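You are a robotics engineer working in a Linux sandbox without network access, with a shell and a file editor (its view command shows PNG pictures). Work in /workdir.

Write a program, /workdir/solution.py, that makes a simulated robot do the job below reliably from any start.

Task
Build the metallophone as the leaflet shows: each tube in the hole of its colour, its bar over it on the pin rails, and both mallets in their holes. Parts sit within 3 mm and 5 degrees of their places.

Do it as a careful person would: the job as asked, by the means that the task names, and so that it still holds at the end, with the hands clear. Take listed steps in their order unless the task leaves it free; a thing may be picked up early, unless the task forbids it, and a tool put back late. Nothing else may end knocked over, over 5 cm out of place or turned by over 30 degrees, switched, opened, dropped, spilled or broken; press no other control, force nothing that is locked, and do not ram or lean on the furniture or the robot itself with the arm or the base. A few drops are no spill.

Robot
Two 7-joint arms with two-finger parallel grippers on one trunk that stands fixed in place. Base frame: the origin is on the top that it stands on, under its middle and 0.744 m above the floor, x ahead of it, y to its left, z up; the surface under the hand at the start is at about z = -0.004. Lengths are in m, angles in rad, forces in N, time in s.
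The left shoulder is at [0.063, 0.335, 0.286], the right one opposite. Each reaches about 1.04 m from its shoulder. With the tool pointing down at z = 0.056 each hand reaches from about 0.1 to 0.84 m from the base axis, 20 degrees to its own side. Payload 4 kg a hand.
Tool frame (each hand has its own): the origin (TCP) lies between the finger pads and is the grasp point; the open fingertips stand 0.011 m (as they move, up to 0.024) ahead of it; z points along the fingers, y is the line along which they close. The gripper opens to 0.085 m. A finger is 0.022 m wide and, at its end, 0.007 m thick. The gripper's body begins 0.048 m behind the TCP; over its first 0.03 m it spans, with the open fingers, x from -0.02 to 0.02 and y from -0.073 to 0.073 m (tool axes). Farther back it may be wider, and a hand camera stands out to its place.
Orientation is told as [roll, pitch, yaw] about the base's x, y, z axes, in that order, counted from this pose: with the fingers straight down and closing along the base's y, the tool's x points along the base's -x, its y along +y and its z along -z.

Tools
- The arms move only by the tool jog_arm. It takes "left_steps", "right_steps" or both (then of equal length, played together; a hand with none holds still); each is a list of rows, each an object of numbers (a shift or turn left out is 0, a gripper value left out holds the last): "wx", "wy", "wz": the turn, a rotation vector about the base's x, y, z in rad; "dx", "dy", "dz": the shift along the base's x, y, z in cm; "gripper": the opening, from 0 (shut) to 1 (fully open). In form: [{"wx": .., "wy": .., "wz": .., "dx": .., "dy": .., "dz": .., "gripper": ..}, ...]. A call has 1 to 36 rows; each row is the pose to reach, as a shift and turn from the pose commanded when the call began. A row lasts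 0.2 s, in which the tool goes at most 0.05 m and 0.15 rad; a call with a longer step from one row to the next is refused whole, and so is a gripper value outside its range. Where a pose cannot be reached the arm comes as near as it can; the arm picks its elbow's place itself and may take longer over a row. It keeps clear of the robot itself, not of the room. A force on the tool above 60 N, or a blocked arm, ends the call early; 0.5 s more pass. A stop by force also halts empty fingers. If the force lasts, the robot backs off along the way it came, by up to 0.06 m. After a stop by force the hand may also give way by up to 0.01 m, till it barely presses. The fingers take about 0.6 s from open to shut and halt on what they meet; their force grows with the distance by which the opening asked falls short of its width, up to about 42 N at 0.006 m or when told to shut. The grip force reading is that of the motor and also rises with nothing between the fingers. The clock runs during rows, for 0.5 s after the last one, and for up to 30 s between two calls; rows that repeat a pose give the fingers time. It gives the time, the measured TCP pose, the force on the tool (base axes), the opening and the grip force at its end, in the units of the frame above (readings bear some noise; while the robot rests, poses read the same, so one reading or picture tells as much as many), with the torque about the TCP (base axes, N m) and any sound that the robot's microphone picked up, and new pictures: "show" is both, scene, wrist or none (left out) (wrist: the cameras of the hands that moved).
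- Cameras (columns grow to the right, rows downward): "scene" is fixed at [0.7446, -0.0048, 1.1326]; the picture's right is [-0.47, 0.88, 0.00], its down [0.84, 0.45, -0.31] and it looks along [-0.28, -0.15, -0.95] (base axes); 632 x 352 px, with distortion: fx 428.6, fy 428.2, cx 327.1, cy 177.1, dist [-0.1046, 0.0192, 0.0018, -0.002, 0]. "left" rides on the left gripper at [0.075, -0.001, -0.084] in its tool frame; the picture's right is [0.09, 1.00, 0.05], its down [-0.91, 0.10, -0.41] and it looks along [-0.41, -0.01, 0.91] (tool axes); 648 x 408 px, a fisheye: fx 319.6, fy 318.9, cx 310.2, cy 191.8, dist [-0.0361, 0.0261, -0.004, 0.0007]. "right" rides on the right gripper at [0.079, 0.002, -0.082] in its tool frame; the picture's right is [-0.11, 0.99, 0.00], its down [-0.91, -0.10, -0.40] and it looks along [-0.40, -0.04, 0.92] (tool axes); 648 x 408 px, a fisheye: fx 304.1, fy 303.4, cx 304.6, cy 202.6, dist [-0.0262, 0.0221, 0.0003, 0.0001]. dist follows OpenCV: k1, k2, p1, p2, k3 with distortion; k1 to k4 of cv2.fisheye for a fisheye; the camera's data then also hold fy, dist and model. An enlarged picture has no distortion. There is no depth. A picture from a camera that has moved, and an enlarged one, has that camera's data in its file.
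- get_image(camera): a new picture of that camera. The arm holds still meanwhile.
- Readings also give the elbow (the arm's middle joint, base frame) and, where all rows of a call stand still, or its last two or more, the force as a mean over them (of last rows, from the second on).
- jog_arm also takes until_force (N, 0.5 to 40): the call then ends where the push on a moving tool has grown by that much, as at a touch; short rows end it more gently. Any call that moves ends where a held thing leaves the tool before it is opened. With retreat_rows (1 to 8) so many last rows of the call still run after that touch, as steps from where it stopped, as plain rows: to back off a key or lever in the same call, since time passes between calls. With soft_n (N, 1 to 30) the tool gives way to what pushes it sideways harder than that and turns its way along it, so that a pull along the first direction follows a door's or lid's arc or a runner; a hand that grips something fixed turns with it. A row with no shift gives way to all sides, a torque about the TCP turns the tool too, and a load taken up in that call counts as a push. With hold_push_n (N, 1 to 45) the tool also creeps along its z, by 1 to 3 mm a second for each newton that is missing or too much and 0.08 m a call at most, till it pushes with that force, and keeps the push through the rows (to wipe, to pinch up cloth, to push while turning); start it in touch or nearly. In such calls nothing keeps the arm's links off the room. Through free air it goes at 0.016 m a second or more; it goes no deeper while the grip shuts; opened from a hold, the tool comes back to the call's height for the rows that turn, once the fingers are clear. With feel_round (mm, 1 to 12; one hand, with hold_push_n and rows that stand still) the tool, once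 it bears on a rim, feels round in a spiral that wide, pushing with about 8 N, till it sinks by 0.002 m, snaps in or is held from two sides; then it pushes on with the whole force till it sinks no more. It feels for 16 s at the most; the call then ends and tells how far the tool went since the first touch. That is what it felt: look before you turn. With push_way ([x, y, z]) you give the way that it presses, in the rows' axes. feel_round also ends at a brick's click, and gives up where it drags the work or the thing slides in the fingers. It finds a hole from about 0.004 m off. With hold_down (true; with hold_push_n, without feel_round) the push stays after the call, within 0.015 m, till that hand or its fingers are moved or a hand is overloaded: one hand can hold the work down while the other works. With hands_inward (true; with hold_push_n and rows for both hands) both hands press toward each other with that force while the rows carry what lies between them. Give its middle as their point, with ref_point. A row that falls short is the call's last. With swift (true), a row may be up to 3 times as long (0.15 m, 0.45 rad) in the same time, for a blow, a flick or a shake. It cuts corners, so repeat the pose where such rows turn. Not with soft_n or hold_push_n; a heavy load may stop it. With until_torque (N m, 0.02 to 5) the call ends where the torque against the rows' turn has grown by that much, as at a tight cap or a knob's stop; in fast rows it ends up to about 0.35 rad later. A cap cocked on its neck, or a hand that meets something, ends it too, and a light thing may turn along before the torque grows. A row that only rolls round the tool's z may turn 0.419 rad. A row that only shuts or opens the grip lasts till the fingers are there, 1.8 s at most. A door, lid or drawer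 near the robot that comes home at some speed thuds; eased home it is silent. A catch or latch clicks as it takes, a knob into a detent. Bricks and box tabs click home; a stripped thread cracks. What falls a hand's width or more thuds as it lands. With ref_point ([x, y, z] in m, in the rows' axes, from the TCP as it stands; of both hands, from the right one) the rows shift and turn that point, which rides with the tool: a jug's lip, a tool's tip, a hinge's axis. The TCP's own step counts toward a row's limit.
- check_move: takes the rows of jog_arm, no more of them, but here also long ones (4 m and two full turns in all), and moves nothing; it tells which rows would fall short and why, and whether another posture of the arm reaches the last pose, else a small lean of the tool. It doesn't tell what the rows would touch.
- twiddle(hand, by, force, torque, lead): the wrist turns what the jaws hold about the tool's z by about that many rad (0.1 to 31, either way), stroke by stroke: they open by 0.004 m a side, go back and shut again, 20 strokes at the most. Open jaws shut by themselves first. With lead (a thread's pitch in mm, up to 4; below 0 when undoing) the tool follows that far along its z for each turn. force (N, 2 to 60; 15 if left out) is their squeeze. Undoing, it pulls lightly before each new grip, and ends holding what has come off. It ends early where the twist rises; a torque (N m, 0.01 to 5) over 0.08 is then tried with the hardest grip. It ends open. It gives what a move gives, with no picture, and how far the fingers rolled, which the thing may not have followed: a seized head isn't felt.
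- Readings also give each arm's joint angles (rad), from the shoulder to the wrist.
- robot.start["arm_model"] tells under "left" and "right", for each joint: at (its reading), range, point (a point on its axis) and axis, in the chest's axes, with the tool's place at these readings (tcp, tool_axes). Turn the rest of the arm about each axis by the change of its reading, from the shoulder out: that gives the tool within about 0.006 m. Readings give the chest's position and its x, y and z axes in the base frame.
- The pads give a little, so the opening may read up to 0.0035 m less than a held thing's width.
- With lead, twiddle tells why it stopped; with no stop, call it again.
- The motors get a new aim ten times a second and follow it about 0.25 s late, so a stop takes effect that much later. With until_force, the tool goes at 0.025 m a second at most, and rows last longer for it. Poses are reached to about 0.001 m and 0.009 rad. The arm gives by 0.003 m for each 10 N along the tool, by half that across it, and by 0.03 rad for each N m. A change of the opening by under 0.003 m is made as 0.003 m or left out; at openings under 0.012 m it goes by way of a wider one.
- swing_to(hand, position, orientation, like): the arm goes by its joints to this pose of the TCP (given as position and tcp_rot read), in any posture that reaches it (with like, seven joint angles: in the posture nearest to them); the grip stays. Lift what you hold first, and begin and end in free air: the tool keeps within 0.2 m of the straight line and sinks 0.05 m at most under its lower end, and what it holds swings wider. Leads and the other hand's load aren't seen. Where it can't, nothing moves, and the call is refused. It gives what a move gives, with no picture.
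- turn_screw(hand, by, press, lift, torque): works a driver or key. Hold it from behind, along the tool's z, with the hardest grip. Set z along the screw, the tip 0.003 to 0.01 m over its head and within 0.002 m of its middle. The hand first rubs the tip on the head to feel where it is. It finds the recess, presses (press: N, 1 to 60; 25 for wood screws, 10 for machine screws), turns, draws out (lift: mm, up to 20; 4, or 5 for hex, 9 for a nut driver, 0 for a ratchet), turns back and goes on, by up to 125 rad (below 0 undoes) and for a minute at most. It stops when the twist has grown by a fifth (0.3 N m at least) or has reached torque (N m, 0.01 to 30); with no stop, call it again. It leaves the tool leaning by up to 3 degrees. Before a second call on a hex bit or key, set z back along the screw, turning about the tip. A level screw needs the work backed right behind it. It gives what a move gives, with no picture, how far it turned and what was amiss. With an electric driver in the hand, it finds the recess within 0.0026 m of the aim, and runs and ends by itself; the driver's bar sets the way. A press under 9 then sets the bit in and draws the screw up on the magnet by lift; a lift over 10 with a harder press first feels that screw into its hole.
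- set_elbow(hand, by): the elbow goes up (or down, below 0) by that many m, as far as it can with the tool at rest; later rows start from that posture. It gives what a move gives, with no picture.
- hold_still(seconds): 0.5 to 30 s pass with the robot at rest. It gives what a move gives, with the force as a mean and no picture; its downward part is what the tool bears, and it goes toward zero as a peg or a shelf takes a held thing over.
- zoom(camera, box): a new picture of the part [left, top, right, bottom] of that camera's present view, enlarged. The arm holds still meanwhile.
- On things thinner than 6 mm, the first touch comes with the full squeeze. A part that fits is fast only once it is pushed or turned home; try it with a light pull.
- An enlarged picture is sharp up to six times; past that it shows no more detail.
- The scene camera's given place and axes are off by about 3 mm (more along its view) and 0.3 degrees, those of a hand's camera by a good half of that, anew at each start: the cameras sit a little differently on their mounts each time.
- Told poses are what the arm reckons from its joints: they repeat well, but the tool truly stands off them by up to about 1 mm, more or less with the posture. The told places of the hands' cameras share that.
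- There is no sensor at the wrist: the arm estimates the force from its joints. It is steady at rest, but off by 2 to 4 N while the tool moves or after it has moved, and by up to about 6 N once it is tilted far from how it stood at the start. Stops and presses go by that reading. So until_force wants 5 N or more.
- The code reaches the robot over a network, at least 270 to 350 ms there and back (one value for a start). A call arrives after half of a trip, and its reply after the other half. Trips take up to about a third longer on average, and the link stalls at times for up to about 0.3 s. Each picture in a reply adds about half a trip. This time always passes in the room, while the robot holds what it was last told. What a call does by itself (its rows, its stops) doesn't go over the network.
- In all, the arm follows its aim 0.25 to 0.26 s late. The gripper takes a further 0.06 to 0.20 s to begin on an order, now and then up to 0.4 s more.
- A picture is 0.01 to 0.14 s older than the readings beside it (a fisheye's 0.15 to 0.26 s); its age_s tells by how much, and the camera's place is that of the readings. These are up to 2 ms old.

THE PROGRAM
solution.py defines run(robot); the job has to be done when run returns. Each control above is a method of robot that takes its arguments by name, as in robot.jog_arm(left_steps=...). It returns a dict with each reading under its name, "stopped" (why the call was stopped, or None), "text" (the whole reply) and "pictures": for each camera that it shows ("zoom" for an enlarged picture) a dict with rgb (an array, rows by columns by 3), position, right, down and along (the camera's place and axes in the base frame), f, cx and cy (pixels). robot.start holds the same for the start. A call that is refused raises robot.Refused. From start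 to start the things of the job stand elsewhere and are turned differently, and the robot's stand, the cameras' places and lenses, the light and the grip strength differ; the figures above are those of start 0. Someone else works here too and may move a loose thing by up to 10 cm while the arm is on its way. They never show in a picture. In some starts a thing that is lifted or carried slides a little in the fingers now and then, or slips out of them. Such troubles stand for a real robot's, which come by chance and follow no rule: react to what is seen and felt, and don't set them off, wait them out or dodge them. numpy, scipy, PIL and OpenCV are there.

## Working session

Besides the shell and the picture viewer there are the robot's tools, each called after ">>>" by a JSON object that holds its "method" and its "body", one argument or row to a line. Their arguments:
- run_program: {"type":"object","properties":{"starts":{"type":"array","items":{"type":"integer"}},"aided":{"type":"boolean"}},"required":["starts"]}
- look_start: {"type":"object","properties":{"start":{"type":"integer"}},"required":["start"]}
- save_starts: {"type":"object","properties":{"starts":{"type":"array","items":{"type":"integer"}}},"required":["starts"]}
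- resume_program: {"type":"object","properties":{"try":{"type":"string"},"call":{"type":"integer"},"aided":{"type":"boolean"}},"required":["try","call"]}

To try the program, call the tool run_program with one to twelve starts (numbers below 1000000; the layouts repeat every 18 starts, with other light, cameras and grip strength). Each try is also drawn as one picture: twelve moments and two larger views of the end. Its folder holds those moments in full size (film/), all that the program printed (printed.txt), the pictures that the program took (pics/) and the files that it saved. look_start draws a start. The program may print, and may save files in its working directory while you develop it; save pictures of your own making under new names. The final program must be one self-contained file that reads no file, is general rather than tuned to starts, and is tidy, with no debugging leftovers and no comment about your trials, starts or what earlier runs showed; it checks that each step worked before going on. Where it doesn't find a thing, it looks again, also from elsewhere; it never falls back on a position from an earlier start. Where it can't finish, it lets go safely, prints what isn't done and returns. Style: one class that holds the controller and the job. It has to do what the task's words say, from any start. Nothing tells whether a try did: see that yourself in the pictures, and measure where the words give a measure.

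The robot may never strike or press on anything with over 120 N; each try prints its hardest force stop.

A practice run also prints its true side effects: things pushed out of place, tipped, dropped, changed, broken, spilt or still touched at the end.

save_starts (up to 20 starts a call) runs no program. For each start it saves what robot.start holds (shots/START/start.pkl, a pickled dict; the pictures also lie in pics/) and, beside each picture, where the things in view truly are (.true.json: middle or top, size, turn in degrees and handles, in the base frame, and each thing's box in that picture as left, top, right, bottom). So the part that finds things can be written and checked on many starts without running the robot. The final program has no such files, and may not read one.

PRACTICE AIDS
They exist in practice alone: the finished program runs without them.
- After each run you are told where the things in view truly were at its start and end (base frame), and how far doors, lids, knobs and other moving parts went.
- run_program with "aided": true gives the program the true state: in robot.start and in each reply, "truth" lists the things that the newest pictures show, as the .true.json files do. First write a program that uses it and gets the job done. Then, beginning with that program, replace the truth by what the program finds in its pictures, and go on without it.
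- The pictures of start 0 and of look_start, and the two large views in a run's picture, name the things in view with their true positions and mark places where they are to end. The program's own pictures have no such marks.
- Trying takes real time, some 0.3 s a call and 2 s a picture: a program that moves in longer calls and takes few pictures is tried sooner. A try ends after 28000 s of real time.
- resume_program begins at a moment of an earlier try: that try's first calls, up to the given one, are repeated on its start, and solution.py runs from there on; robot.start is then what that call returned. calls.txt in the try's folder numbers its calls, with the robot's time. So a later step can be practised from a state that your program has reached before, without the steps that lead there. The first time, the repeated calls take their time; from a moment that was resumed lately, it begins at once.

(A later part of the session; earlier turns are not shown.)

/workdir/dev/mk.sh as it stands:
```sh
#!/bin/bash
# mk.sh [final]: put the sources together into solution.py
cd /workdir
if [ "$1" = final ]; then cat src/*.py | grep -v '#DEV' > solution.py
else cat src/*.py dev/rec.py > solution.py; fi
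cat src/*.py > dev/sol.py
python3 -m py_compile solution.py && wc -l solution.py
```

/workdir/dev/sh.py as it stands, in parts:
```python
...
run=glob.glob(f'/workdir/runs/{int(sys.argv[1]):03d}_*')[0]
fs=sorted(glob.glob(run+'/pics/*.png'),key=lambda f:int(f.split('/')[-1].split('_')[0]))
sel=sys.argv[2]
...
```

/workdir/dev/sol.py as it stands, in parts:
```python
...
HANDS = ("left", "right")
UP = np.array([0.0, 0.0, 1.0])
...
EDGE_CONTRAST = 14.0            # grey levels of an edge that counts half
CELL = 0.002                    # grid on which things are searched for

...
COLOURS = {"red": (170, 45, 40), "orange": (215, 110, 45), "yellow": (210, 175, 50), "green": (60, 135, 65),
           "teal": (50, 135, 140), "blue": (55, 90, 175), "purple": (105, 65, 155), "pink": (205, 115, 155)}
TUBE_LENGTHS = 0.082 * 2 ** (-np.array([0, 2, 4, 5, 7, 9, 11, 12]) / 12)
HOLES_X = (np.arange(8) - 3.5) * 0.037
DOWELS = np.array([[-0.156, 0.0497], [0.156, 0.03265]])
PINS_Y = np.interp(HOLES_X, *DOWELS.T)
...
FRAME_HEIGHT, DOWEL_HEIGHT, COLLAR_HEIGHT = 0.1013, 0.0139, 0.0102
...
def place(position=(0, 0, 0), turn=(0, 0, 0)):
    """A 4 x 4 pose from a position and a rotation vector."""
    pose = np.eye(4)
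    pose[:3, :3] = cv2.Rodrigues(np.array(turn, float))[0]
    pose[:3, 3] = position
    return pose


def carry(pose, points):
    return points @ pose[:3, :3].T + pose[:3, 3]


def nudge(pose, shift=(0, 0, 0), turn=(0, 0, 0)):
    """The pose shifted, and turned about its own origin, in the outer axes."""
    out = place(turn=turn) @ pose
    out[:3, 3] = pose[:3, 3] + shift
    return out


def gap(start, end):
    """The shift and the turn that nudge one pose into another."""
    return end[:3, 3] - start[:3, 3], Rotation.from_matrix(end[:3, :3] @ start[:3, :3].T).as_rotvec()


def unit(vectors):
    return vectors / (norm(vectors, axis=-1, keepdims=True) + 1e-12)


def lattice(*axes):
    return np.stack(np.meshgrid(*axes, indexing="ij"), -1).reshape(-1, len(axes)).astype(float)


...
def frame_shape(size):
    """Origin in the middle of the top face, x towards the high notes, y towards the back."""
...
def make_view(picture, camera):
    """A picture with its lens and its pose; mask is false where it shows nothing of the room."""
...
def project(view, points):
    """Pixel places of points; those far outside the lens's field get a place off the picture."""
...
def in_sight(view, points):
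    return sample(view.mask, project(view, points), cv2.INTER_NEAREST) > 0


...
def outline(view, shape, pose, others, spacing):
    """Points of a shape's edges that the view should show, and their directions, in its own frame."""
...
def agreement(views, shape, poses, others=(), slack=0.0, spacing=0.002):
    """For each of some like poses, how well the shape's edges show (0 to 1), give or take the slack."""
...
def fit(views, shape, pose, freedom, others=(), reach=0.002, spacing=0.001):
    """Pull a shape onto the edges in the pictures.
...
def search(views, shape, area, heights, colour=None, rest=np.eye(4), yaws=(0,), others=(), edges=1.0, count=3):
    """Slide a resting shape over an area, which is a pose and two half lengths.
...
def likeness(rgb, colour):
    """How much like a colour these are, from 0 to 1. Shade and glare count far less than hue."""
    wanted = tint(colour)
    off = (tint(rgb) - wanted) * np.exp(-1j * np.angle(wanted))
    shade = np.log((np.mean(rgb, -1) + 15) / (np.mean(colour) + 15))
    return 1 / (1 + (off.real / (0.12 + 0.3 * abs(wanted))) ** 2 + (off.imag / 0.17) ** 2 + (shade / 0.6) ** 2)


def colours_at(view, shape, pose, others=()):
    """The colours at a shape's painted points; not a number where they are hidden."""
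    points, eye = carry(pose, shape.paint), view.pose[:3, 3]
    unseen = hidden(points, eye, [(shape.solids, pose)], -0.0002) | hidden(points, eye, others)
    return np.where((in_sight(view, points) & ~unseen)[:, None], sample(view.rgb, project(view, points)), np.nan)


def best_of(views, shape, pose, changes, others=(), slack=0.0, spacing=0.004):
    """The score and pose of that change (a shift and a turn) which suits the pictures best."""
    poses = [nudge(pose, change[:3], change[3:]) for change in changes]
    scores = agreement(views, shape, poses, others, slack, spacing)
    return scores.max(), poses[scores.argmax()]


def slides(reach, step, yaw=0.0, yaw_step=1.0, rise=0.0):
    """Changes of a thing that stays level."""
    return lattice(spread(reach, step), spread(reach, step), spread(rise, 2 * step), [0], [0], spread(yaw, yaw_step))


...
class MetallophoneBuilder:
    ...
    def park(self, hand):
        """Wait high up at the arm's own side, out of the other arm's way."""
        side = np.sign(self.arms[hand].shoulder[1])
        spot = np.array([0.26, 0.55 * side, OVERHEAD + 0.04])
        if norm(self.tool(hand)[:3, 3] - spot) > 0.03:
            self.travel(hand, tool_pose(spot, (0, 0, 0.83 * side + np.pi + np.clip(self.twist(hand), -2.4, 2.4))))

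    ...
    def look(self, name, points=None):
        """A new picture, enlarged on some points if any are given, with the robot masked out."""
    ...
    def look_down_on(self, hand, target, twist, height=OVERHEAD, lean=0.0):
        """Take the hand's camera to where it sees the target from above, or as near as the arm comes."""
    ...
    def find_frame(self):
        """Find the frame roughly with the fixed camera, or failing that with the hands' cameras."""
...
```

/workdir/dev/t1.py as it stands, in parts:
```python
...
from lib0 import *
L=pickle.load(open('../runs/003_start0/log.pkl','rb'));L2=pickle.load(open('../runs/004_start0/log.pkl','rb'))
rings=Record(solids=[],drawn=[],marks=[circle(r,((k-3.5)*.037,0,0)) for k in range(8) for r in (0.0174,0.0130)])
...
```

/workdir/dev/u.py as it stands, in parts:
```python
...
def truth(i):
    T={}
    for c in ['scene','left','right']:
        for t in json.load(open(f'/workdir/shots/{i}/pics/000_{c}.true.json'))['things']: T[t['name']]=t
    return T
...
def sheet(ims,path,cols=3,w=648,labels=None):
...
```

View /workdir/v/s.png

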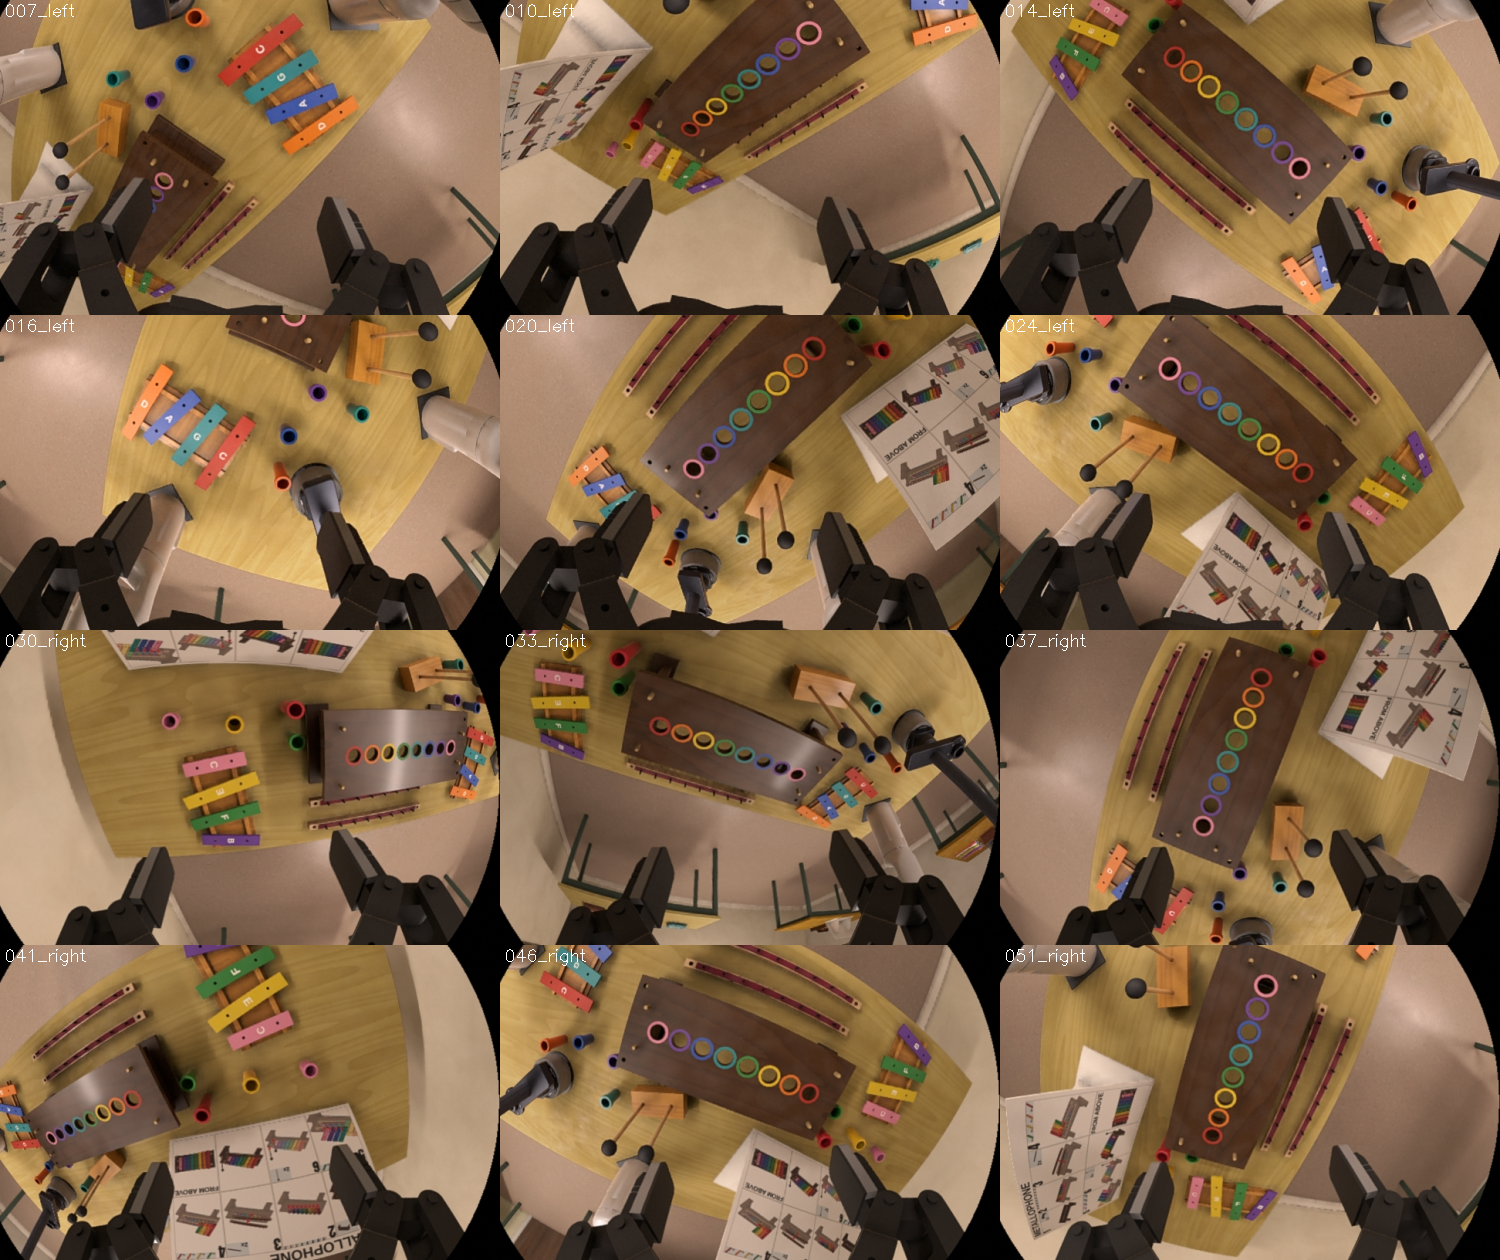

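>>> {"method": "run_program", "body": {
  "starts": [2,3,4,7,8,9,11,13,17]
}}

```text
start 2: the program ran to its end; ended at 72 s after 36 calls; force stops 0; side effects: none; picture: runs/006_start2/film.png
truly, at the start (base frame, m): red resonator tube middle [0.33, -0.065, 0.037], turned 74.0 degrees; red tone bar middle [0.562, -0.075, 0.011], turned -2.0 degrees; orange resonator tube middle [0.27, 0.592, 0.032], turned 92.0 degrees; orange tone bar middle [0.512, 0.661, 0.011], turned 177.0 degrees; yellow resonator tube middle [0.328, -0.128, 0.028], turned 51.0 degrees; yellow tone bar middle [0.507, -0.068, 0.011], turned -10.0 degrees; green resonator tube middle [0.135, 0.625, 0.026], turned 133.0 degrees; green tone bar middle [0.346, 0.605, 0.011], turned 15.0 degrees; teal resonator tube middle [0.179, 0.423, 0.023], turned 65.0 degrees; teal tone bar middle [0.456, 0.642, 0.011], turned 4.0 degrees; blue resonator tube middle [0.311, 0.012, 0.02], turned 64.0 degrees; blue tone bar middle [0.627, -0.082, 0.011], turned 2.0 degrees; purple resonator tube middle [0.189, 0.524, 0.017], turned 110.0 degrees; purple tone bar middle [0.394, 0.622, 0.011], turned -172.0 degrees; pink resonator tube middle [0.359, -0.195, 0.016], turned 71.0 degrees; pink tone bar middle [0.445, -0.058, 0.011], turned -174.0 degrees
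truly, at the end (base frame, m): red resonator tube middle [0.33, -0.065, 0.037], turned 74.0 degrees; red tone bar middle [0.562, -0.075, 0.011], turned -2.0 degrees; orange resonator tube middle [0.27, 0.592, 0.032], turned 92.0 degrees; orange tone bar middle [0.512, 0.661, 0.011], turned 177.0 degrees; yellow resonator tube middle [0.328, -0.128, 0.028], turned 51.0 degrees; yellow tone bar middle [0.507, -0.068, 0.011], turned -10.0 degrees; green resonator tube middle [0.135, 0.625, 0.026], turned 133.0 degrees; green tone bar middle [0.346, 0.605, 0.011], turned 15.0 degrees; teal resonator tube middle [0.179, 0.423, 0.023], turned 65.0 degrees; teal tone bar middle [0.456, 0.642, 0.011], turned 4.0 degrees; blue resonator tube middle [0.311, 0.012, 0.02], turned 64.0 degrees; blue tone bar middle [0.627, -0.082, 0.011], turned 2.0 degrees; purple resonator tube middle [0.189, 0.524, 0.017], turned 110.0 degrees; purple tone bar middle [0.394, 0.622, 0.011], turned -172.0 degrees; pink resonator tube middle [0.359, -0.195, 0.016], turned 71.0 degrees; pink tone bar middle [0.445, -0.058, 0.011], turned -174.0 degrees

start 3: the program ran to its end; ended at 71 s after 36 calls; force stops 0; side effects: none; picture: runs/006_start3/film.png
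truly, at the start (base frame, m): red resonator tube middle [0.25, 0.364, 0.033], turned 80.0 degrees; red tone bar middle [0.603, 0.461, 0.008], turned -47.0 degrees; orange resonator tube middle [0.338, -0.092, 0.029], turned 50.0 degrees; orange tone bar middle [0.464, -0.163, 0.008], turned -8.0 degrees; yellow resonator tube middle [0.339, -0.249, 0.025], turned 93.0 degrees; yellow tone bar middle [0.481, 0.562, 0.008], turned -34.0 degrees; green resonator tube middle [0.312, -0.129, 0.023], turned 114.0 degrees; green tone bar middle [0.522, 0.529, 0.008], turned -28.0 degrees; teal resonator tube middle [0.342, -0.182, 0.02], turned 84.0 degrees; teal tone bar middle [0.573, -0.173, 0.008], turned 179.0 degrees; blue resonator tube middle [0.312, 0.354, 0.017], turned 89.0 degrees; blue tone bar middle [0.517, -0.163, 0.008], turned 171.0 degrees; purple resonator tube middle [0.368, 0.489, 0.014], turned 93.0 degrees; purple tone bar middle [0.559, 0.494, 0.008], turned -34.0 degrees; pink resonator tube middle [0.276, 0.539, 0.013], turned 76.0 degrees; pink tone bar middle [0.415, -0.16, 0.008], turned -14.0 degrees
truly, at the end (base frame, m): red resonator tube middle [0.25, 0.364, 0.033], turned 80.0 degrees; red tone bar middle [0.603, 0.461, 0.008], turned -47.0 degrees; orange resonator tube middle [0.338, -0.092, 0.029], turned 50.0 degrees; orange tone bar middle [0.464, -0.163, 0.008], turned -8.0 degrees; yellow resonator tube middle [0.339, -0.249, 0.025], turned 93.0 degrees; yellow tone bar middle [0.481, 0.562, 0.008], turned -34.0 degrees; green resonator tube middle [0.312, -0.129, 0.023], turned 114.0 degrees; green tone bar middle [0.522, 0.529, 0.008], turned -28.0 degrees; teal resonator tube middle [0.342, -0.182, 0.02], turned 84.0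 degrees; teal tone bar middle [0.573, -0.173, 0.008], turned 179.0 degrees; blue resonator tube middle [0.312, 0.354, 0.017], turned 89.0 degrees; blue tone bar middle [0.517, -0.163, 0.008], turned 171.0 degrees; purple resonator tube middle [0.368, 0.489, 0.014], turned 93.0 degrees; purple tone bar middle [0.559, 0.494, 0.008], turned -34.0 degrees; pink resonator tube middle [0.276, 0.539, 0.013], turned 76.0 degrees; pink tone bar middle [0.415, -0.16, 0.008], turned -14.0 degrees

start 4: the program ran to its end; ended at 76 s after 37 calls; force stops 0; side effects: none; picture: runs/006_start4/film.png
truly, at the start (base frame, m): red resonator tube middle [0.424, -0.472, 0.037], turned 101.0 degrees; red tone bar middle [0.615, -0.406, 0.009], turned 29.0 degrees; orange resonator tube middle [0.148, -0.063, 0.033], turned 167.0 degrees; orange tone bar middle [0.231, 0.108, 0.009], turned -149.0 degrees; yellow resonator tube middle [0.108, 0.201, 0.028], turned 145.0 degrees; yellow tone bar middle [0.665, -0.376, 0.009], turned -151.0 degrees; green resonator tube middle [0.185, -0.027, 0.026], turned 124.0 degrees; green tone bar middle [0.568, -0.438, 0.009], turned -151.0 degrees; teal resonator tube middle [0.61, -0.538, 0.023], turned 93.0 degrees; teal tone bar middle [0.373, 0.213, 0.009], turned 52.0 degrees; blue resonator tube middle [0.36, -0.313, 0.02], turned 74.0 degrees; blue tone bar middle [0.278, 0.147, 0.009], turned -150.0 degrees; purple resonator tube middle [0.115, 0.011, 0.017], turned 133.0 degrees; purple tone bar middle [0.329, 0.173, 0.009], turned 39.0 degrees; pink resonator tube middle [0.528, -0.535, 0.016], turned 111.0 degrees; pink tone bar middle [0.716, -0.338, 0.009], turned -156.0 degrees
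truly, at the end (base frame, m): red resonator tube middle [0.424, -0.472, 0.037], turned 101.0 degrees; red tone bar middle [0.615, -0.406, 0.009], turned 29.0 degrees; orange resonator tube middle [0.148, -0.063, 0.033], turned 167.0 degrees; orange tone bar middle [0.231, 0.108, 0.009], turned -149.0 degrees; yellow resonator tube middle [0.108, 0.201, 0.028], turned 145.0 degrees; yellow tone bar middle [0.665, -0.376, 0.009], turned -151.0 degrees; green resonator tube middle [0.185, -0.027, 0.026], turned 124.0 degrees; green tone bar middle [0.568, -0.438, 0.009], turned -151.0 degrees; teal resonator tube middle [0.61, -0.538, 0.023], turned 93.0 degrees; teal tone bar middle [0.373, 0.213, 0.009], turned 52.0 degrees; blue resonator tube middle [0.36, -0.313, 0.02], turned 74.0 degrees; blue tone bar middle [0.278, 0.147, 0.009], turned -150.0 degrees; purple resonator tube middle [0.115, 0.011, 0.017], turned 133.0 degrees; purple tone bar middle [0.329, 0.173, 0.009], turned 39.0 degrees; pink resonator tube middle [0.528, -0.535, 0.016], turned 111.0 degrees; pink tone bar middle [0.716, -0.338, 0.009], turned -156.0 degrees

start 7: the program ran to its end; ended at 78 s after 38 calls; force stops 0; side effects: none; picture: runs/006_start7/film.png
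truly, at the start (base frame, m): red resonator tube middle [0.602, -0.373, 0.044], turned 148.0 degrees; red tone bar middle [0.248, 0.107, 0.015], turned -131.0 degrees; orange resonator tube middle [0.665, -0.322, 0.039], turned 140.0 degrees; orange tone bar middle [0.366, 0.225, 0.015], turned -128.0 degrees; yellow resonator tube middle [0.238, 0.0, 0.035], turned 135.0 degrees; yellow tone bar middle [0.793, -0.405, 0.015], turned -110.0 degrees; green resonator tube middle [0.202, -0.16, 0.033], turned 168.0 degrees; green tone bar middle [0.795, -0.347, 0.015], turned 75.0 degrees; teal resonator tube middle [0.161, -0.104, 0.03], turned 160.0 degrees; teal tone bar middle [0.29, 0.143, 0.015], turned 49.0 degrees; blue resonator tube middle [0.183, 0.073, 0.026], turned 166.0 degrees; blue tone bar middle [0.807, -0.291, 0.015], turned -98.0 degrees; purple resonator tube middle [0.714, -0.496, 0.023], turned 123.0 degrees; purple tone bar middle [0.782, -0.459, 0.015], turned 67.0 degrees; pink resonator tube middle [0.68, -0.454, 0.022], turned -170.0 degrees; pink tone bar middle [0.324, 0.186, 0.015], turned -131.0 degrees
truly, at the end (base frame, m): red resonator tube middle [0.602, -0.373, 0.044], turned 148.0 degrees; red tone bar middle [0.248, 0.107, 0.015], turned -131.0 degrees; orange resonator tube middle [0.665, -0.322, 0.039], turned 140.0 degrees; orange tone bar middle [0.366, 0.225, 0.015], turned -128.0 degrees; yellow resonator tube middle [0.238, 0.0, 0.035], turned 135.0 degrees; yellow tone bar middle [0.793, -0.405, 0.015], turned -110.0 degrees; green resonator tube middle [0.202, -0.16, 0.033], turned 168.0 degrees; green tone bar middle [0.795, -0.347, 0.015], turned 75.0 degrees; teal resonator tube middle [0.161, -0.104, 0.03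], turned 160.0 degrees; teal tone bar middle [0.29, 0.143, 0.015], turned 49.0 degrees; blue resonator tube middle [0.183, 0.073, 0.026], turned 166.0 degrees; blue tone bar middle [0.807, -0.291, 0.015], turned -98.0 degrees; purple resonator tube middle [0.714, -0.496, 0.023], turned 123.0 degrees; purple tone bar middle [0.782, -0.459, 0.015], turned 67.0 degrees; pink resonator tube middle [0.68, -0.454, 0.022], turned -170.0 degrees; pink tone bar middle [0.324, 0.186, 0.015], turned -131.0 degrees

start 8: the program ran to its end; ended at 82 s after 38 calls; force stops 0; side effects: none; picture: runs/006_start8/film.png
truly, at the start (base frame, m): red resonator tube middle [0.174, -0.072, 0.035], turned 120.0 degrees; red tone bar middle [0.273, 0.135, 0.012], turned -133.0 degrees; orange resonator tube middle [0.782, -0.483, 0.031], turned 155.0 degrees; orange tone bar middle [0.741, -0.279, 0.012], turned -119.0 degrees; yellow resonator tube middle [0.229, -0.125, 0.027], turned 139.0 degrees; yellow tone bar middle [0.767, -0.228, 0.012], turned 62.0 degrees; green resonator tube middle [0.752, -0.404, 0.025], turned 122.0 degrees; green tone bar middle [0.241, 0.086, 0.012], turned -122.0 degrees; teal resonator tube middle [0.66, -0.395, 0.022], turned 158.0 degrees; teal tone bar middle [0.344, 0.227, 0.012], turned 41.0 degrees; blue resonator tube middle [0.171, -0.004, 0.02], turned 124.0 degrees; blue tone bar middle [0.304, 0.182, 0.012], turned -146.0 degrees; purple resonator tube middle [0.077, -0.045, 0.017], turned 136.0 degrees; purple tone bar middle [0.796, -0.171, 0.012], turned 42.0 degrees; pink resonator tube middle [0.604, -0.337, 0.016], turned 165.0 degrees; pink tone bar middle [0.72, -0.333, 0.012], turned -116.0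 degrees
truly, at the end (base frame, m): red resonator tube middle [0.174, -0.072, 0.035], turned 120.0 degrees; red tone bar middle [0.273, 0.135, 0.012], turned -133.0 degrees; orange resonator tube middle [0.782, -0.483, 0.031], turned 155.0 degrees; orange tone bar middle [0.741, -0.279, 0.012], turned -119.0 degrees; yellow resonator tube middle [0.229, -0.125, 0.027], turned 139.0 degrees; yellow tone bar middle [0.767, -0.228, 0.012], turned 62.0 degrees; green resonator tube middle [0.752, -0.404, 0.025], turned 122.0 degrees; green tone bar middle [0.241, 0.086, 0.012], turned -122.0 degrees; teal resonator tube middle [0.66, -0.395, 0.022], turned 158.0 degrees; teal tone bar middle [0.344, 0.227, 0.012], turned 41.0 degrees; blue resonator tube middle [0.171, -0.004, 0.02], turned 124.0 degrees; blue tone bar middle [0.304, 0.182, 0.012], turned -146.0 degrees; purple resonator tube middle [0.077, -0.045, 0.017], turned 136.0 degrees; purple tone bar middle [0.796, -0.171, 0.012], turned 42.0 degrees; pink resonator tube middle [0.604, -0.337, 0.016], turned 165.0 degrees; pink tone bar middle [0.72, -0.333, 0.012], turned -116.0 degrees

start 9: the program ran to its end; ended at 76 s after 37 calls; force stops 0; side effects: none; picture: runs/006_start9/film.png
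truly, at the start (base frame, m): red resonator tube middle [0.116, -0.051, 0.041], turned 109.0 degrees; red tone bar middle [0.328, 0.151, 0.013], turned -147.0 degrees; orange resonator tube middle [0.105, 0.085, 0.036], turned 100.0 degrees; orange tone bar middle [0.649, -0.469, 0.013], turned 21.0 degrees; yellow resonator tube middle [0.529, -0.661, 0.032], turned 88.0 degrees; yellow tone bar middle [0.189, 0.059, 0.013], turned 34.0 degrees; green resonator tube middle [0.06, -0.062, 0.03], turned 125.0 degrees; green tone bar middle [0.708, -0.458, 0.013], turned 23.0 degrees; teal resonator tube middle [0.469, -0.603, 0.027], turned 106.0 degrees; teal tone bar middle [0.277, 0.115, 0.013], turned -139.0 degrees; blue resonator tube middle [0.395, -0.553, 0.024], turned 84.0 degrees; blue tone bar middle [0.237, 0.086, 0.013], turned -145.0 degrees; purple resonator tube middle [0.253, -0.039, 0.021], turned 107.0 degrees; purple tone bar middle [0.595, -0.491, 0.013], turned 17.0 degrees; pink resonator tube middle [0.468, -0.501, 0.02], turned 125.0 degrees; pink tone bar middle [0.539, -0.5, 0.013], turned -153.0 degrees
truly, at the end (base frame, m): red resonator tube middle [0.116, -0.051, 0.041], turned 109.0 degrees; red tone bar middle [0.328, 0.151, 0.013], turned -147.0 degrees; orange resonator tube middle [0.105, 0.085, 0.036], turned 100.0 degrees; orange tone bar middle [0.649, -0.469, 0.013], turned 21.0 degrees; yellow resonator tube middle [0.529, -0.661, 0.032], turned 88.0 degrees; yellow tone bar middle [0.189, 0.059, 0.013], turned 34.0 degrees; green resonator tube middle [0.06, -0.062, 0.03], turned 125.0 degrees; green tone bar middle [0.708, -0.458, 0.013], turned 23.0 degrees; teal resonator tube middle [0.469, -0.603, 0.027],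 turned 106.0 degrees; teal tone bar middle [0.277, 0.115, 0.013], turned -139.0 degrees; blue resonator tube middle [0.395, -0.553, 0.024], turned 84.0 degrees; blue tone bar middle [0.237, 0.086, 0.013], turned -145.0 degrees; purple resonator tube middle [0.253, -0.039, 0.021], turned 107.0 degrees; purple tone bar middle [0.595, -0.491, 0.013], turned 17.0 degrees; pink resonator tube middle [0.468, -0.501, 0.02], turned 125.0 degrees; pink tone bar middle [0.539, -0.5, 0.013], turned -153.0 degrees

start 11: the program ran to its end; ended at 82 s after 38 calls; force stops 0; side effects: none; picture: runs/006_start11/film.png
truly, at the start (base frame, m): red resonator tube middle [0.403, -0.381, 0.038], turned 93.0 degrees; red tone bar middle [0.531, -0.258, 0.009], turned 0.0 degrees; orange resonator tube middle [0.407, -0.332, 0.033], turned 90.0 degrees; orange tone bar middle [0.547, 0.394, 0.009], turned -167.0 degrees; yellow resonator tube middle [0.169, 0.289, 0.029], turned 94.0 degrees; yellow tone bar middle [0.362, 0.4, 0.009], turned -179.0 degrees; green resonator tube middle [0.194, 0.475, 0.027], turned 130.0 degrees; green tone bar middle [0.417, 0.396, 0.009], turned -178.0 degrees; teal resonator tube middle [0.257, 0.277, 0.024], turned 104.0 degrees; teal tone bar middle [0.586, -0.251, 0.009], turned 180.0 degrees; blue resonator tube middle [0.377, -0.213, 0.02], turned 114.0 degrees; blue tone bar middle [0.649, -0.236, 0.009], turned -164.0 degrees; purple resonator tube middle [0.246, 0.365, 0.017], turned 96.0 degrees; purple tone bar middle [0.481, 0.4, 0.009], turned 177.0 degrees; pink resonator tube middle [0.362, -0.259, 0.016], turned 78.0 degrees; pink tone bar middle [0.467, -0.274, 0.009], turned -2.0 degrees
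truly, at the end (base frame, m): red resonator tube middle [0.403, -0.381, 0.038], turned 93.0 degrees; red tone bar middle [0.531, -0.258, 0.009], turned 0.0 degrees; orange resonator tube middle [0.407, -0.332, 0.033], turned 90.0 degrees; orange tone bar middle [0.547, 0.394, 0.009], turned -167.0 degrees; yellow resonator tube middle [0.169, 0.289, 0.029], turned 94.0 degrees; yellow tone bar middle [0.362, 0.4, 0.009], turned -179.0 degrees; green resonator tube middle [0.194, 0.475, 0.027], turned 130.0 degrees; green tone bar middle [0.417, 0.396, 0.009], turned -178.0 degrees; teal resonator tube middle [0.257, 0.277, 0.024], turned 104.0 degrees; teal tone bar middle [0.586, -0.251, 0.009], turned 180.0 degrees; blue resonator tube middle [0.377, -0.213, 0.02], turned 114.0 degrees; blue tone bar middle [0.649, -0.236, 0.009], turned -164.0 degrees; purple resonator tube middle [0.246, 0.365, 0.017], turned 96.0 degrees; purple tone bar middle [0.481, 0.4, 0.009], turned 177.0 degrees; pink resonator tube middle [0.362, -0.259, 0.016], turned 78.0 degrees; pink tone bar middle [0.467, -0.274, 0.009], turned -2.0 degrees

start 13: the program ran to its end; ended at 75 s after 36 calls; force stops 0; side effects: none; picture: runs/006_start13/film.png
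truly, at the start (base frame, m): red resonator tube middle [0.649, -0.363, 0.036], turned 130.0 degrees; red tone bar middle [0.705, -0.473, 0.011], turned -145.0 degrees; orange resonator tube middle [0.24, 0.026, 0.031], turned 157.0 degrees; orange tone bar middle [0.266, 0.088, 0.011], turned 28.0 degrees; yellow resonator tube middle [0.523, -0.419, 0.028], turned 123.0 degrees; yellow tone bar middle [0.805, -0.41, 0.011], turned 28.0 degrees; green resonator tube middle [0.188, 0.185, 0.026], turned 103.0 degrees; green tone bar middle [0.393, 0.195, 0.011], turned -140.0 degrees; teal resonator tube middle [0.572, -0.512, 0.023], turned 175.0 degrees; teal tone bar middle [0.356, 0.159, 0.011], turned -136.0 degrees; blue resonator tube middle [0.158, 0.017, 0.02], turned 118.0 degrees; blue tone bar middle [0.757, -0.441, 0.011], turned -150.0 degrees; purple resonator tube middle [0.276, -0.049, 0.017], turned 123.0 degrees; purple tone bar middle [0.31, 0.123, 0.011], turned -137.0 degrees; pink resonator tube middle [0.587, -0.589, 0.016], turned 129.0 degrees; pink tone bar middle [0.658, -0.506, 0.011], turned 24.0 degrees
truly, at the end (base frame, m): red resonator tube middle [0.649, -0.363, 0.036], turned 130.0 degrees; red tone bar middle [0.705, -0.473, 0.011], turned -145.0 degrees; orange resonator tube middle [0.24, 0.026, 0.031], turned 157.0 degrees; orange tone bar middle [0.266, 0.088, 0.011], turned 28.0 degrees; yellow tone bar middle [0.805, -0.41, 0.011], turned 28.0 degrees; green resonator tube middle [0.188, 0.185, 0.026], turned 103.0 degrees; green tone bar middle [0.393, 0.195, 0.011], turned -140.0 degrees; teal resonator tube middle [0.572, -0.512, 0.023], turned 175.0 degrees; teal tone bar middle [0.356, 0.159, 0.011], turned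 -136.0 degrees; blue resonator tube middle [0.158, 0.017, 0.02], turned 118.0 degrees; blue tone bar middle [0.757, -0.441, 0.011], turned -150.0 degrees; purple resonator tube middle [0.276, -0.049, 0.017], turned 123.0 degrees; purple tone bar middle [0.31, 0.123, 0.011], turned -137.0 degrees; pink resonator tube middle [0.587, -0.589, 0.016], turned 129.0 degrees; pink tone bar middle [0.658, -0.506, 0.011], turned 24.0 degrees; pin rail middle [0.621, -0.11, 0.012], turned 126.0 degrees

start 17: the program ran to its end; ended at 85 s after 40 calls; force stops 0; side effects: none; picture: runs/006_start17/film.png
truly, at the start (base frame, m): red resonator tube middle [0.796, -0.375, 0.033], turned 147.0 degrees; red tone bar middle [0.315, 0.228, 0.011], turned 65.0 degrees; orange resonator tube middle [0.7, -0.36, 0.029], turned 167.0 degrees; orange tone bar middle [0.772, -0.229, 0.011], turned 39.0 degrees; yellow resonator tube middle [0.191, 0.038, 0.025], turned 128.0 degrees; yellow tone bar middle [0.251, 0.078, 0.011], turned 56.0 degrees; green resonator tube middle [0.361, 0.05, 0.023], turned 150.0 degrees; green tone bar middle [0.269, 0.123, 0.011], turned -120.0 degrees; teal resonator tube middle [0.2, -0.099, 0.021], turned 138.0 degrees; teal tone bar middle [0.815, -0.202, 0.011], turned -135.0 degrees; blue resonator tube middle [0.66, -0.293, 0.018], turned 136.0 degrees; blue tone bar middle [0.861, -0.171, 0.011], turned -142.0 degrees; purple resonator tube middle [0.76, -0.423, 0.015], turned 161.0 degrees; purple tone bar middle [0.292, 0.177, 0.011], turned 61.0 degrees; pink resonator tube middle [0.13, -0.033, 0.014], turned 142.0 degrees; pink tone bar middle [0.722, -0.268, 0.011], turned -136.0 degrees
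truly, at the end (base frame, m): red resonator tube middle [0.796, -0.375, 0.033], turned 147.0 degrees; red tone bar middle [0.315, 0.228, 0.011], turned 65.0 degrees; orange resonator tube middle [0.7, -0.36, 0.029], turned 167.0 degrees; orange tone bar middle [0.772, -0.229, 0.011], turned 39.0 degrees; yellow resonator tube middle [0.191, 0.038, 0.025], turned 128.0 degrees; yellow tone bar middle [0.251, 0.078, 0.011], turned 56.0 degrees; green resonator tube middle [0.361, 0.05, 0.023], turned 150.0 degrees; green tone bar middle [0.269, 0.123, 0.011], turned -120.0 degrees; teal resonator tube middle [0.2, -0.099, 0.021], turned 138.0 degrees; teal tone bar middle [0.815, -0.202, 0.011], turned -135.0 degrees; blue resonator tube middle [0.66, -0.293, 0.018], turned 136.0 degrees; blue tone bar middle [0.861, -0.171, 0.011], turned -142.0 degrees; purple resonator tube middle [0.76, -0.423, 0.015], turned 161.0 degrees; purple tone bar middle [0.292, 0.177, 0.011], turned 61.0 degrees; pink resonator tube middle [0.13, -0.033, 0.014], turned 142.0 degrees; pink tone bar middle [0.722, -0.268, 0.011], turned -136.0 degrees
```

```bash
cd /workdir; for d in runs/006_*; do echo $d $(cut -c1-150 $d/printed.txt | tr -s ' ' | tr '\n' '|'); done
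cat >> dev/u.py <<'E'
class Done(Exception): pass
class Replay:
    class Refused(Exception): pass
    def __init__(s,run):
        s.dir=run; s.log=pickle.load(open(run+'/log.pkl','rb')); s.at=0
        fs=sorted([f for f in glob.glob(run+'/pics/*.png') if '/000_' not in f],key=lambda f:int(f.split('/')[-1].split('_')[0]))
        s.files={}; k=0
        for i,e in enumerate(s.log):
            if i and isinstance(e[2],dict):
                for c in e[2]['pictures']: s.files[i,c]=fs[k]; k+=1
        for c in s.log[0][2]['pictures']: s.files[0,c]=f'{run}/pics/000_{c}.png'
        s.start=s.reply(0)
    def reply(s,i):
        r=dict(s.log[i][2]); r['pictures']={c:dict(p,rgb=cv2.imread(s.files[i,c])[:,:,::-1].copy()) for c,p in r['pictures'].items()}
        return r
    def __getattr__(s,name):
        def call(**kw):
            s.at+=1
            if s.at>=len(s.log): raise Done('end of log')
            if s.log[s.at][0]!=name: raise Done(f'diverged at {s.at}: {name} vs {s.log[s.at][0]}')
            if isinstance(s.log[s.at][2],str): raise s.Refused(s.log[s.at][2])
            return s.reply(s.at)
        return call
SURVEYS={int(d.split('start')[-1]):d for d in glob.glob('/workdir/runs/00[56]_*')}
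SURVEYS=dict(sorted(SURVEYS.items()))
def rundir(n,st=None): return glob.glob(f'/workdir/runs/{n:03d}_start{"*" if st is None else st}')[0]
np.set_printoptions(precision=4,suppress=True,linewidth=200)
def draw(view,things,scale=1,others=()):
    import sol
    im=np.clip(view.rgb*1.3*(0.5+0.5*view.mask[...,None]),0,255).astype(np.uint8)
    if scale!=1: im=cv2.resize(im,None,fx=scale,fy=scale,interpolation=cv2.INTER_CUBIC)
    for shape,pose in things:
        if pose is None: continue
        d=np.linalg.norm(pose[:3,3]-view.pose[:3,3])/view.focal[0]/scale
        p,_=sol.outline(view,shape,pose,others,d*3.5)
        for q in (sol.project(view,sol.carry(pose,p))+.5)*scale-.5:
            x,y=int(round(q[0])),int(round(q[1]))
            if 0<=x<im.shape[1] and 0<=y<im.shape[0]: im[y,x]=(0,255,255)
    return im
E
```

```text
runs/006_start11 frame scene 0.6955922364655543 [0.41 0.042 0.1074] 1.06|real 92 cpu 8 calls 39| |
runs/006_start13 frame scene 0.3672218585449421 [ 0.4023 -0.1488 0.0993] 0.98|real 87 cpu 8 calls 37| |
runs/006_start17 frame scene 0.6268142601122515 [ 0.506 -0.134 0.0952] 0.94|real 95 cpu 8 calls 41| |
runs/006_start2 frame scene 0.5491063007487795 [0.377 0.246 0.1033] 1.02|real 86 cpu 8 calls 37| |
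runs/006_start3 frame scene 0.6302288355570804 [0.42 0.1635 0.0952] 0.94|real 84 cpu 8 calls 37| |
runs/006_start4 frame scene 0.6004336914716049 [ 0.41 -0.173 0.1033] 1.02|real 90 cpu 8 calls 38| |
runs/006_start7 frame scene 0.6150624105298464 [ 0.496 -0.168 0.1074] 1.06|real 91 cpu 8 calls 39| |
runs/006_start8 frame scene 0.6333687158667372 [ 0.4685 -0.1325 0.0952] 0.94|real 87 cpu 7 calls 39| |
runs/006_start9 frame scene 0.6127906663810426 [ 0.3725 -0.2395 0.1033] 1.02|real 91 cpu 8 calls 38| |
```

```bash
cd /workdir/dev; cat > t7.py <<'E'
from u import *
from sol import *
ims=[]
for i in (13,4):
    b=MetallophoneBuilder(Replay(SURVEYS[i])); b.find_frame()
    r=Replay(SURVEYS[i]); v=make_view(r.reply(b.robot.at)['pictures']['scene'],'scene')
    ims.append(draw(v,[(b.frame.shape,b.frame.pose)],2)); print(np.degrees(np.arctan2(b.frame.pose[1,0],b.frame.pose[0,0])))
sheet(ims,'../v/s.png',1,1264)
E
python3 t7.py
```

```text
frame scene 0.3672218585449421 [ 0.4023 -0.1488  0.0993] 0.98
-56.24111625174219
frame scene 0.6004336914716049 [ 0.41   -0.173   0.1033] 1.02
120.89409477260372
```

View /workdir/v/s.png

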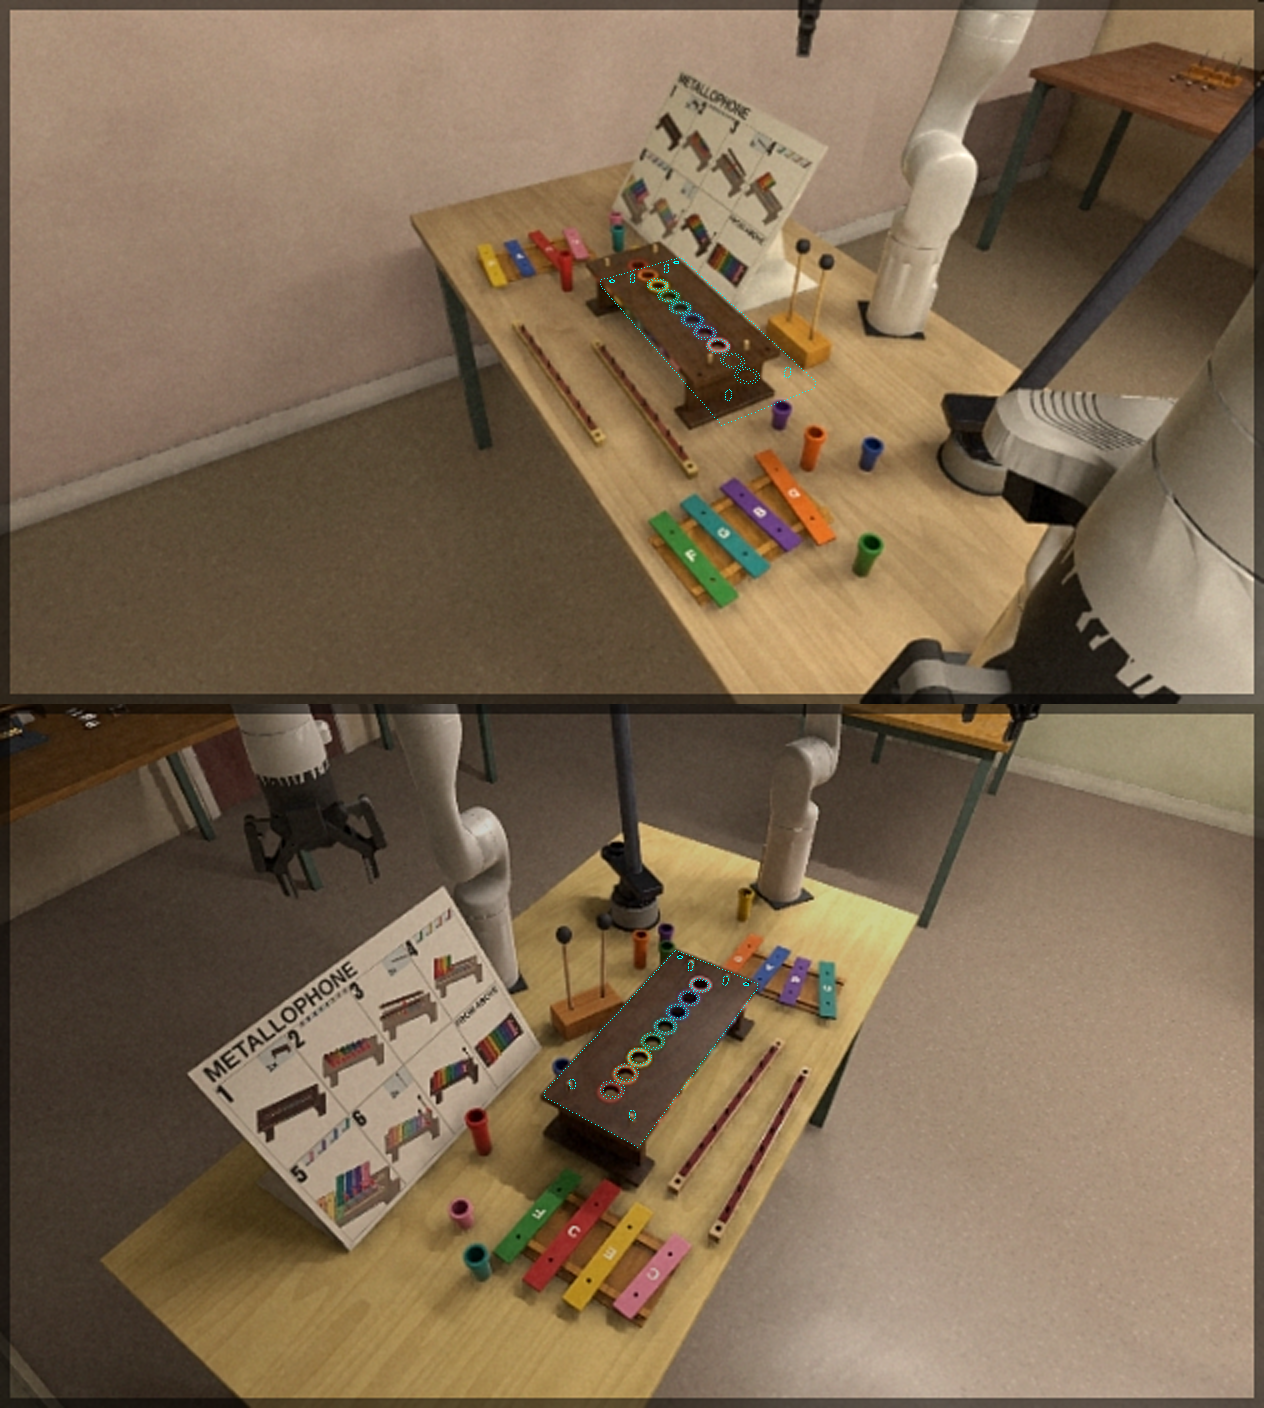

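```bash
cd /workdir; cat > src/g_survey.py <<'E'
    # ------------------------------------------------------------ finding the things

    @staticmethod
    def ring_colours(views, shape, pose):
        colours = np.hstack([colours_at(view, shape, pose).reshape(8, -1, 3) for view in views])
        return np.ma.median(np.ma.masked_invalid(colours), 1).filled(0)

    def frame_in(self, view):
        """Search one picture for the frame. Gives the score, pose and size of the best match."""
        best = (-1, None, None)
        for size in (0.94, 0.98, 1.02, 1.06):
            shape = frame_shape(size)
            rings = Record(**{**vars(shape), "drawn": []})
            rows = search([view], rings, (place((0.45, 0, 0)), 0.35, 0.5), [FRAME_HEIGHT * size - 0.005],
                          yaws=np.arange(0, np.pi, 0.04), count=2)
            for (_, row), holes_off, flip in product(rows, range(-2, 3), (0, np.pi)):
                pose = row @ place((holes_off * HOLE_PITCH * size, 0, 0), (0, 0, flip))
                score, pose = best_of([view], shape, pose, slides(0.003, 0.0015, 0.02, 0.01), slack=0.002)
                seen = self.ring_colours([view], shape, pose)
                score = (score + np.mean([likeness(*pair) for pair in zip(seen, COLOURS.values())])) / 2
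                if score > best[0]:
                    best = (score, pose, size)
        return best

    def find_frame(self):
        """Look for the frame with a hand's camera: where the fixed camera suggests, then elsewhere."""
        for hand in HANDS:
            self.park(hand)
        suggested = self.frame_in(self.look("scene"))[1][:3, 3]
        for spot in (suggested, *lattice([0.45], [-0.15, 0.15, -0.4, 0.4], [FRAME_HEIGHT])):
            hand = self.hands_near(spot)[0]
            self.look_down_on(hand, spot, np.clip(self.twist(hand), -2.3, 2.3))
            score, pose, size = self.frame_in(self.look(hand))
            print('frame',hand,score,pose[:3,3],size)#DEV
            if score > 0.5:
                self.size, self.frame = size, Record(shape=frame_shape(size), pose=pose)
                return True
        return False

    def hands_near(self, spot):
        return sorted(HANDS, key=lambda hand: norm(self.arms[hand].shoulder - spot))

    def fly_over(self):
        """Pictures of the whole table from both hands, and enlarged ones of the frame."""
        wide, close = [], []
        middle = self.frame.pose[:3, 3]
        ends = carry(self.frame.pose, np.array([[0.33, 0, -0.08], [-0.33, 0, -0.08]]))
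        corners = carry(self.frame.pose, self.frame.shape.drawn[0].points)
        for hand in self.hands_near(middle):
            end, way = ends[np.argmax(ends[:, 1] * self.arms[hand].shoulder[1])], np.sign(self.twist(hand))
            for target, twist, lean in ((end, 2.3, 0), (middle, 2.3, 0.4), (middle, 0.8, -0.3), (end, -0.6, 0),
                                        (middle, -0.8, 0), (middle, -2.3, 0)):
                self.look_down_on(hand, target, way * twist, lean=lean)
                if target is middle:
                    close.append(self.look(hand, corners))
                wide.append(self.look(hand))
        return wide, close

    def calibrate(self, views):
        """Work out the frame's pose and size, and how the cameras truly sit, from views of the frame."""
        shape, rough = self.frame.shape, self.frame.pose
        spots = lattice(HOLES_X, [-0.05, 0.05], [0]) * self.size
        sightings = []
        for view in views:
            _, pose = best_of([view], shape, rough, slides(0.014, 0.002, 0.01, 0.01, 0.012), slack=0.002, spacing=0.008)
            pose = fit([view], shape, pose, np.diag([0.005] * 3 + [0.004, 0.004, 0.02]), reach=0.0025)
            print(view.camera,agreement([view], shape, [pose]),pose[:3,3]-rough[:3,3])#DEV
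            if agreement([view], shape, [pose])[0] > 0.4:
                shown = in_sight(view, carry(pose, spots))
                sightings.append((view, spots[shown], carry(inv(view.pose) @ pose, spots[shown])))

        def unpacked(unknowns):
            errors = {name: place(*(six.reshape(2, 3) * MOUNT_ERRORS[name in HANDS]))
                      for name, six in zip(self.cameras, unknowns[5:].reshape(-1, 6))}
            return nudge(rough, unknowns[:3] / 1000, UP * unknowns[3] / 1000), 1 + unknowns[4] / 1000, errors

        def misses(unknowns):
            pose, growth, errors = unpacked(unknowns)
            out = [unknowns[5:]]
            for view, points, seen in sightings:
                expected = carry(inv(view.told @ errors[view.camera]) @ pose, points * growth)
                out.append((unit(expected) * norm(seen, axis=1)[:, None] - seen).ravel() / 0.0008)
            return np.concatenate(out)

        sol = least_squares(misses, np.zeros(23), loss="soft_l1")
        pose, growth, errors = unpacked(sol.x)
        print('calib',sol.x.round(1),(sol.fun[18:].std()*.8).round(2),abs(sol.fun[18:]*.8).max().round(2))#DEV
        self.size *= growth
        self.frame = Record(shape=frame_shape(self.size), pose=pose)
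        self.table = pose[2, 3] - FRAME_HEIGHT * self.size
        for name, camera in self.cameras.items():
            camera.error = errors[name]
        return all(sum(view.camera == hand for view, _, _ in sightings) >= 3 for hand in HANDS)

E
python3 - <<'E'
s=open('/workdir/src/a_head.py').read()
s=s.replace("HOLES_X = (np.arange(8) - 3.5) * 0.037","HOLE_PITCH = 0.037\nHOLES_X = (np.arange(8) - 3.5) * HOLE_PITCH")
s=s.replace("CELL = 0.002 ","MOUNT_ERRORS = ([[0.005], [0.005]], [[0.002], [0.003]])     # shift and turn: fixed camera, hand's camera\nCELL = 0.002 ")
open('/workdir/src/a_head.py','w').write(s)
E
dev/mk.sh; cd dev; cat >> u.py <<'E'
def old_survey(i):
    """builder + views from the first survey runs"""
    import sol
    r=Replay(SURVEYS[i]); b=sol.MetallophoneBuilder(r); wide=[];close=[]
    for k,e in enumerate(r.log):
        if k==0 or isinstance(e[2],str): continue
        if e[0] in('get_image','zoom'):
            r.at=k-1
            v=b.look(e[1]['camera'],None if e[0]=='get_image' else np.array([[.4,0,0]]))
            (wide if e[0]=='get_image' else close).append(v)
        else: b.readings.update(e[2])
    return b,wide[0],wide[1:],close
E
cat > t7.py <<'E'
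from u import *
from sol import *
import sys,time,io,contextlib
for i in SURVEYS:
    b,scene,wide,close=old_survey(i);t=time.time()
    a=b.frame_in(scene); sc,pose,size=b.frame_in(wide[11])
    b.size,b.frame=size,Record(shape=frame_shape(size),pose=pose)
    f=io.StringIO()
    with contextlib.redirect_stdout(f): ok=b.calibrate(close+[scene])
    L=f.getvalue().split('\n')
    T=truth(i)
    print(i,round(a[0],2),round(sc,2),(gap(a[1],pose)[0]*1000).round(),ok,round(b.size,4),round(np.mean([T[c+' tone bar']['size'][1]/(2*y/.554) for c,y in zip(COLOURS,PINS_Y)]),4),round(b.table,4),round(np.mean([T[c+' resonator tube']['middle'][2]-l*b.size/2 for c,l in zip(COLOURS,TUBE_LENGTHS)]),4),round(time.time()-t))
    print('   ',[l.split('[')[1][:4] for l in L[:-2]]);print('   ',L[-2])
    pickle.dump((b.size,b.frame,b.table,{n:c.error for n,c in b.cameras.items()}),open(f'cal{i}.pkl','wb'))
E
python3 t7.py
```

```text
893 solution.pyTraceback (most recent call last):
  File "/workdir/dev/t7.py", line 12, in <module>
    print(i,round(a[0],2),round(sc,2),(gap(a[1],pose)[0]*1000).round(),ok,round(b.size,4),round(np.mean([T[c+' tone bar']['size'][1]/(2*y/.554) for c,y in zip(COLOURS,PINS_Y)]),4),round(b.table,4),round(np.mean([T[c+' resonator tube']['middle'][2]-l*b.size/2 for c,l in zip(COLOURS,TUBE_LENGTHS)]),4),round(time.time()-t))
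                                                                                                                                                                                                                    ~~~~~~~~~~~~~~~~~~~~~~^^^^^^^^^^
KeyError: 'middle'
```

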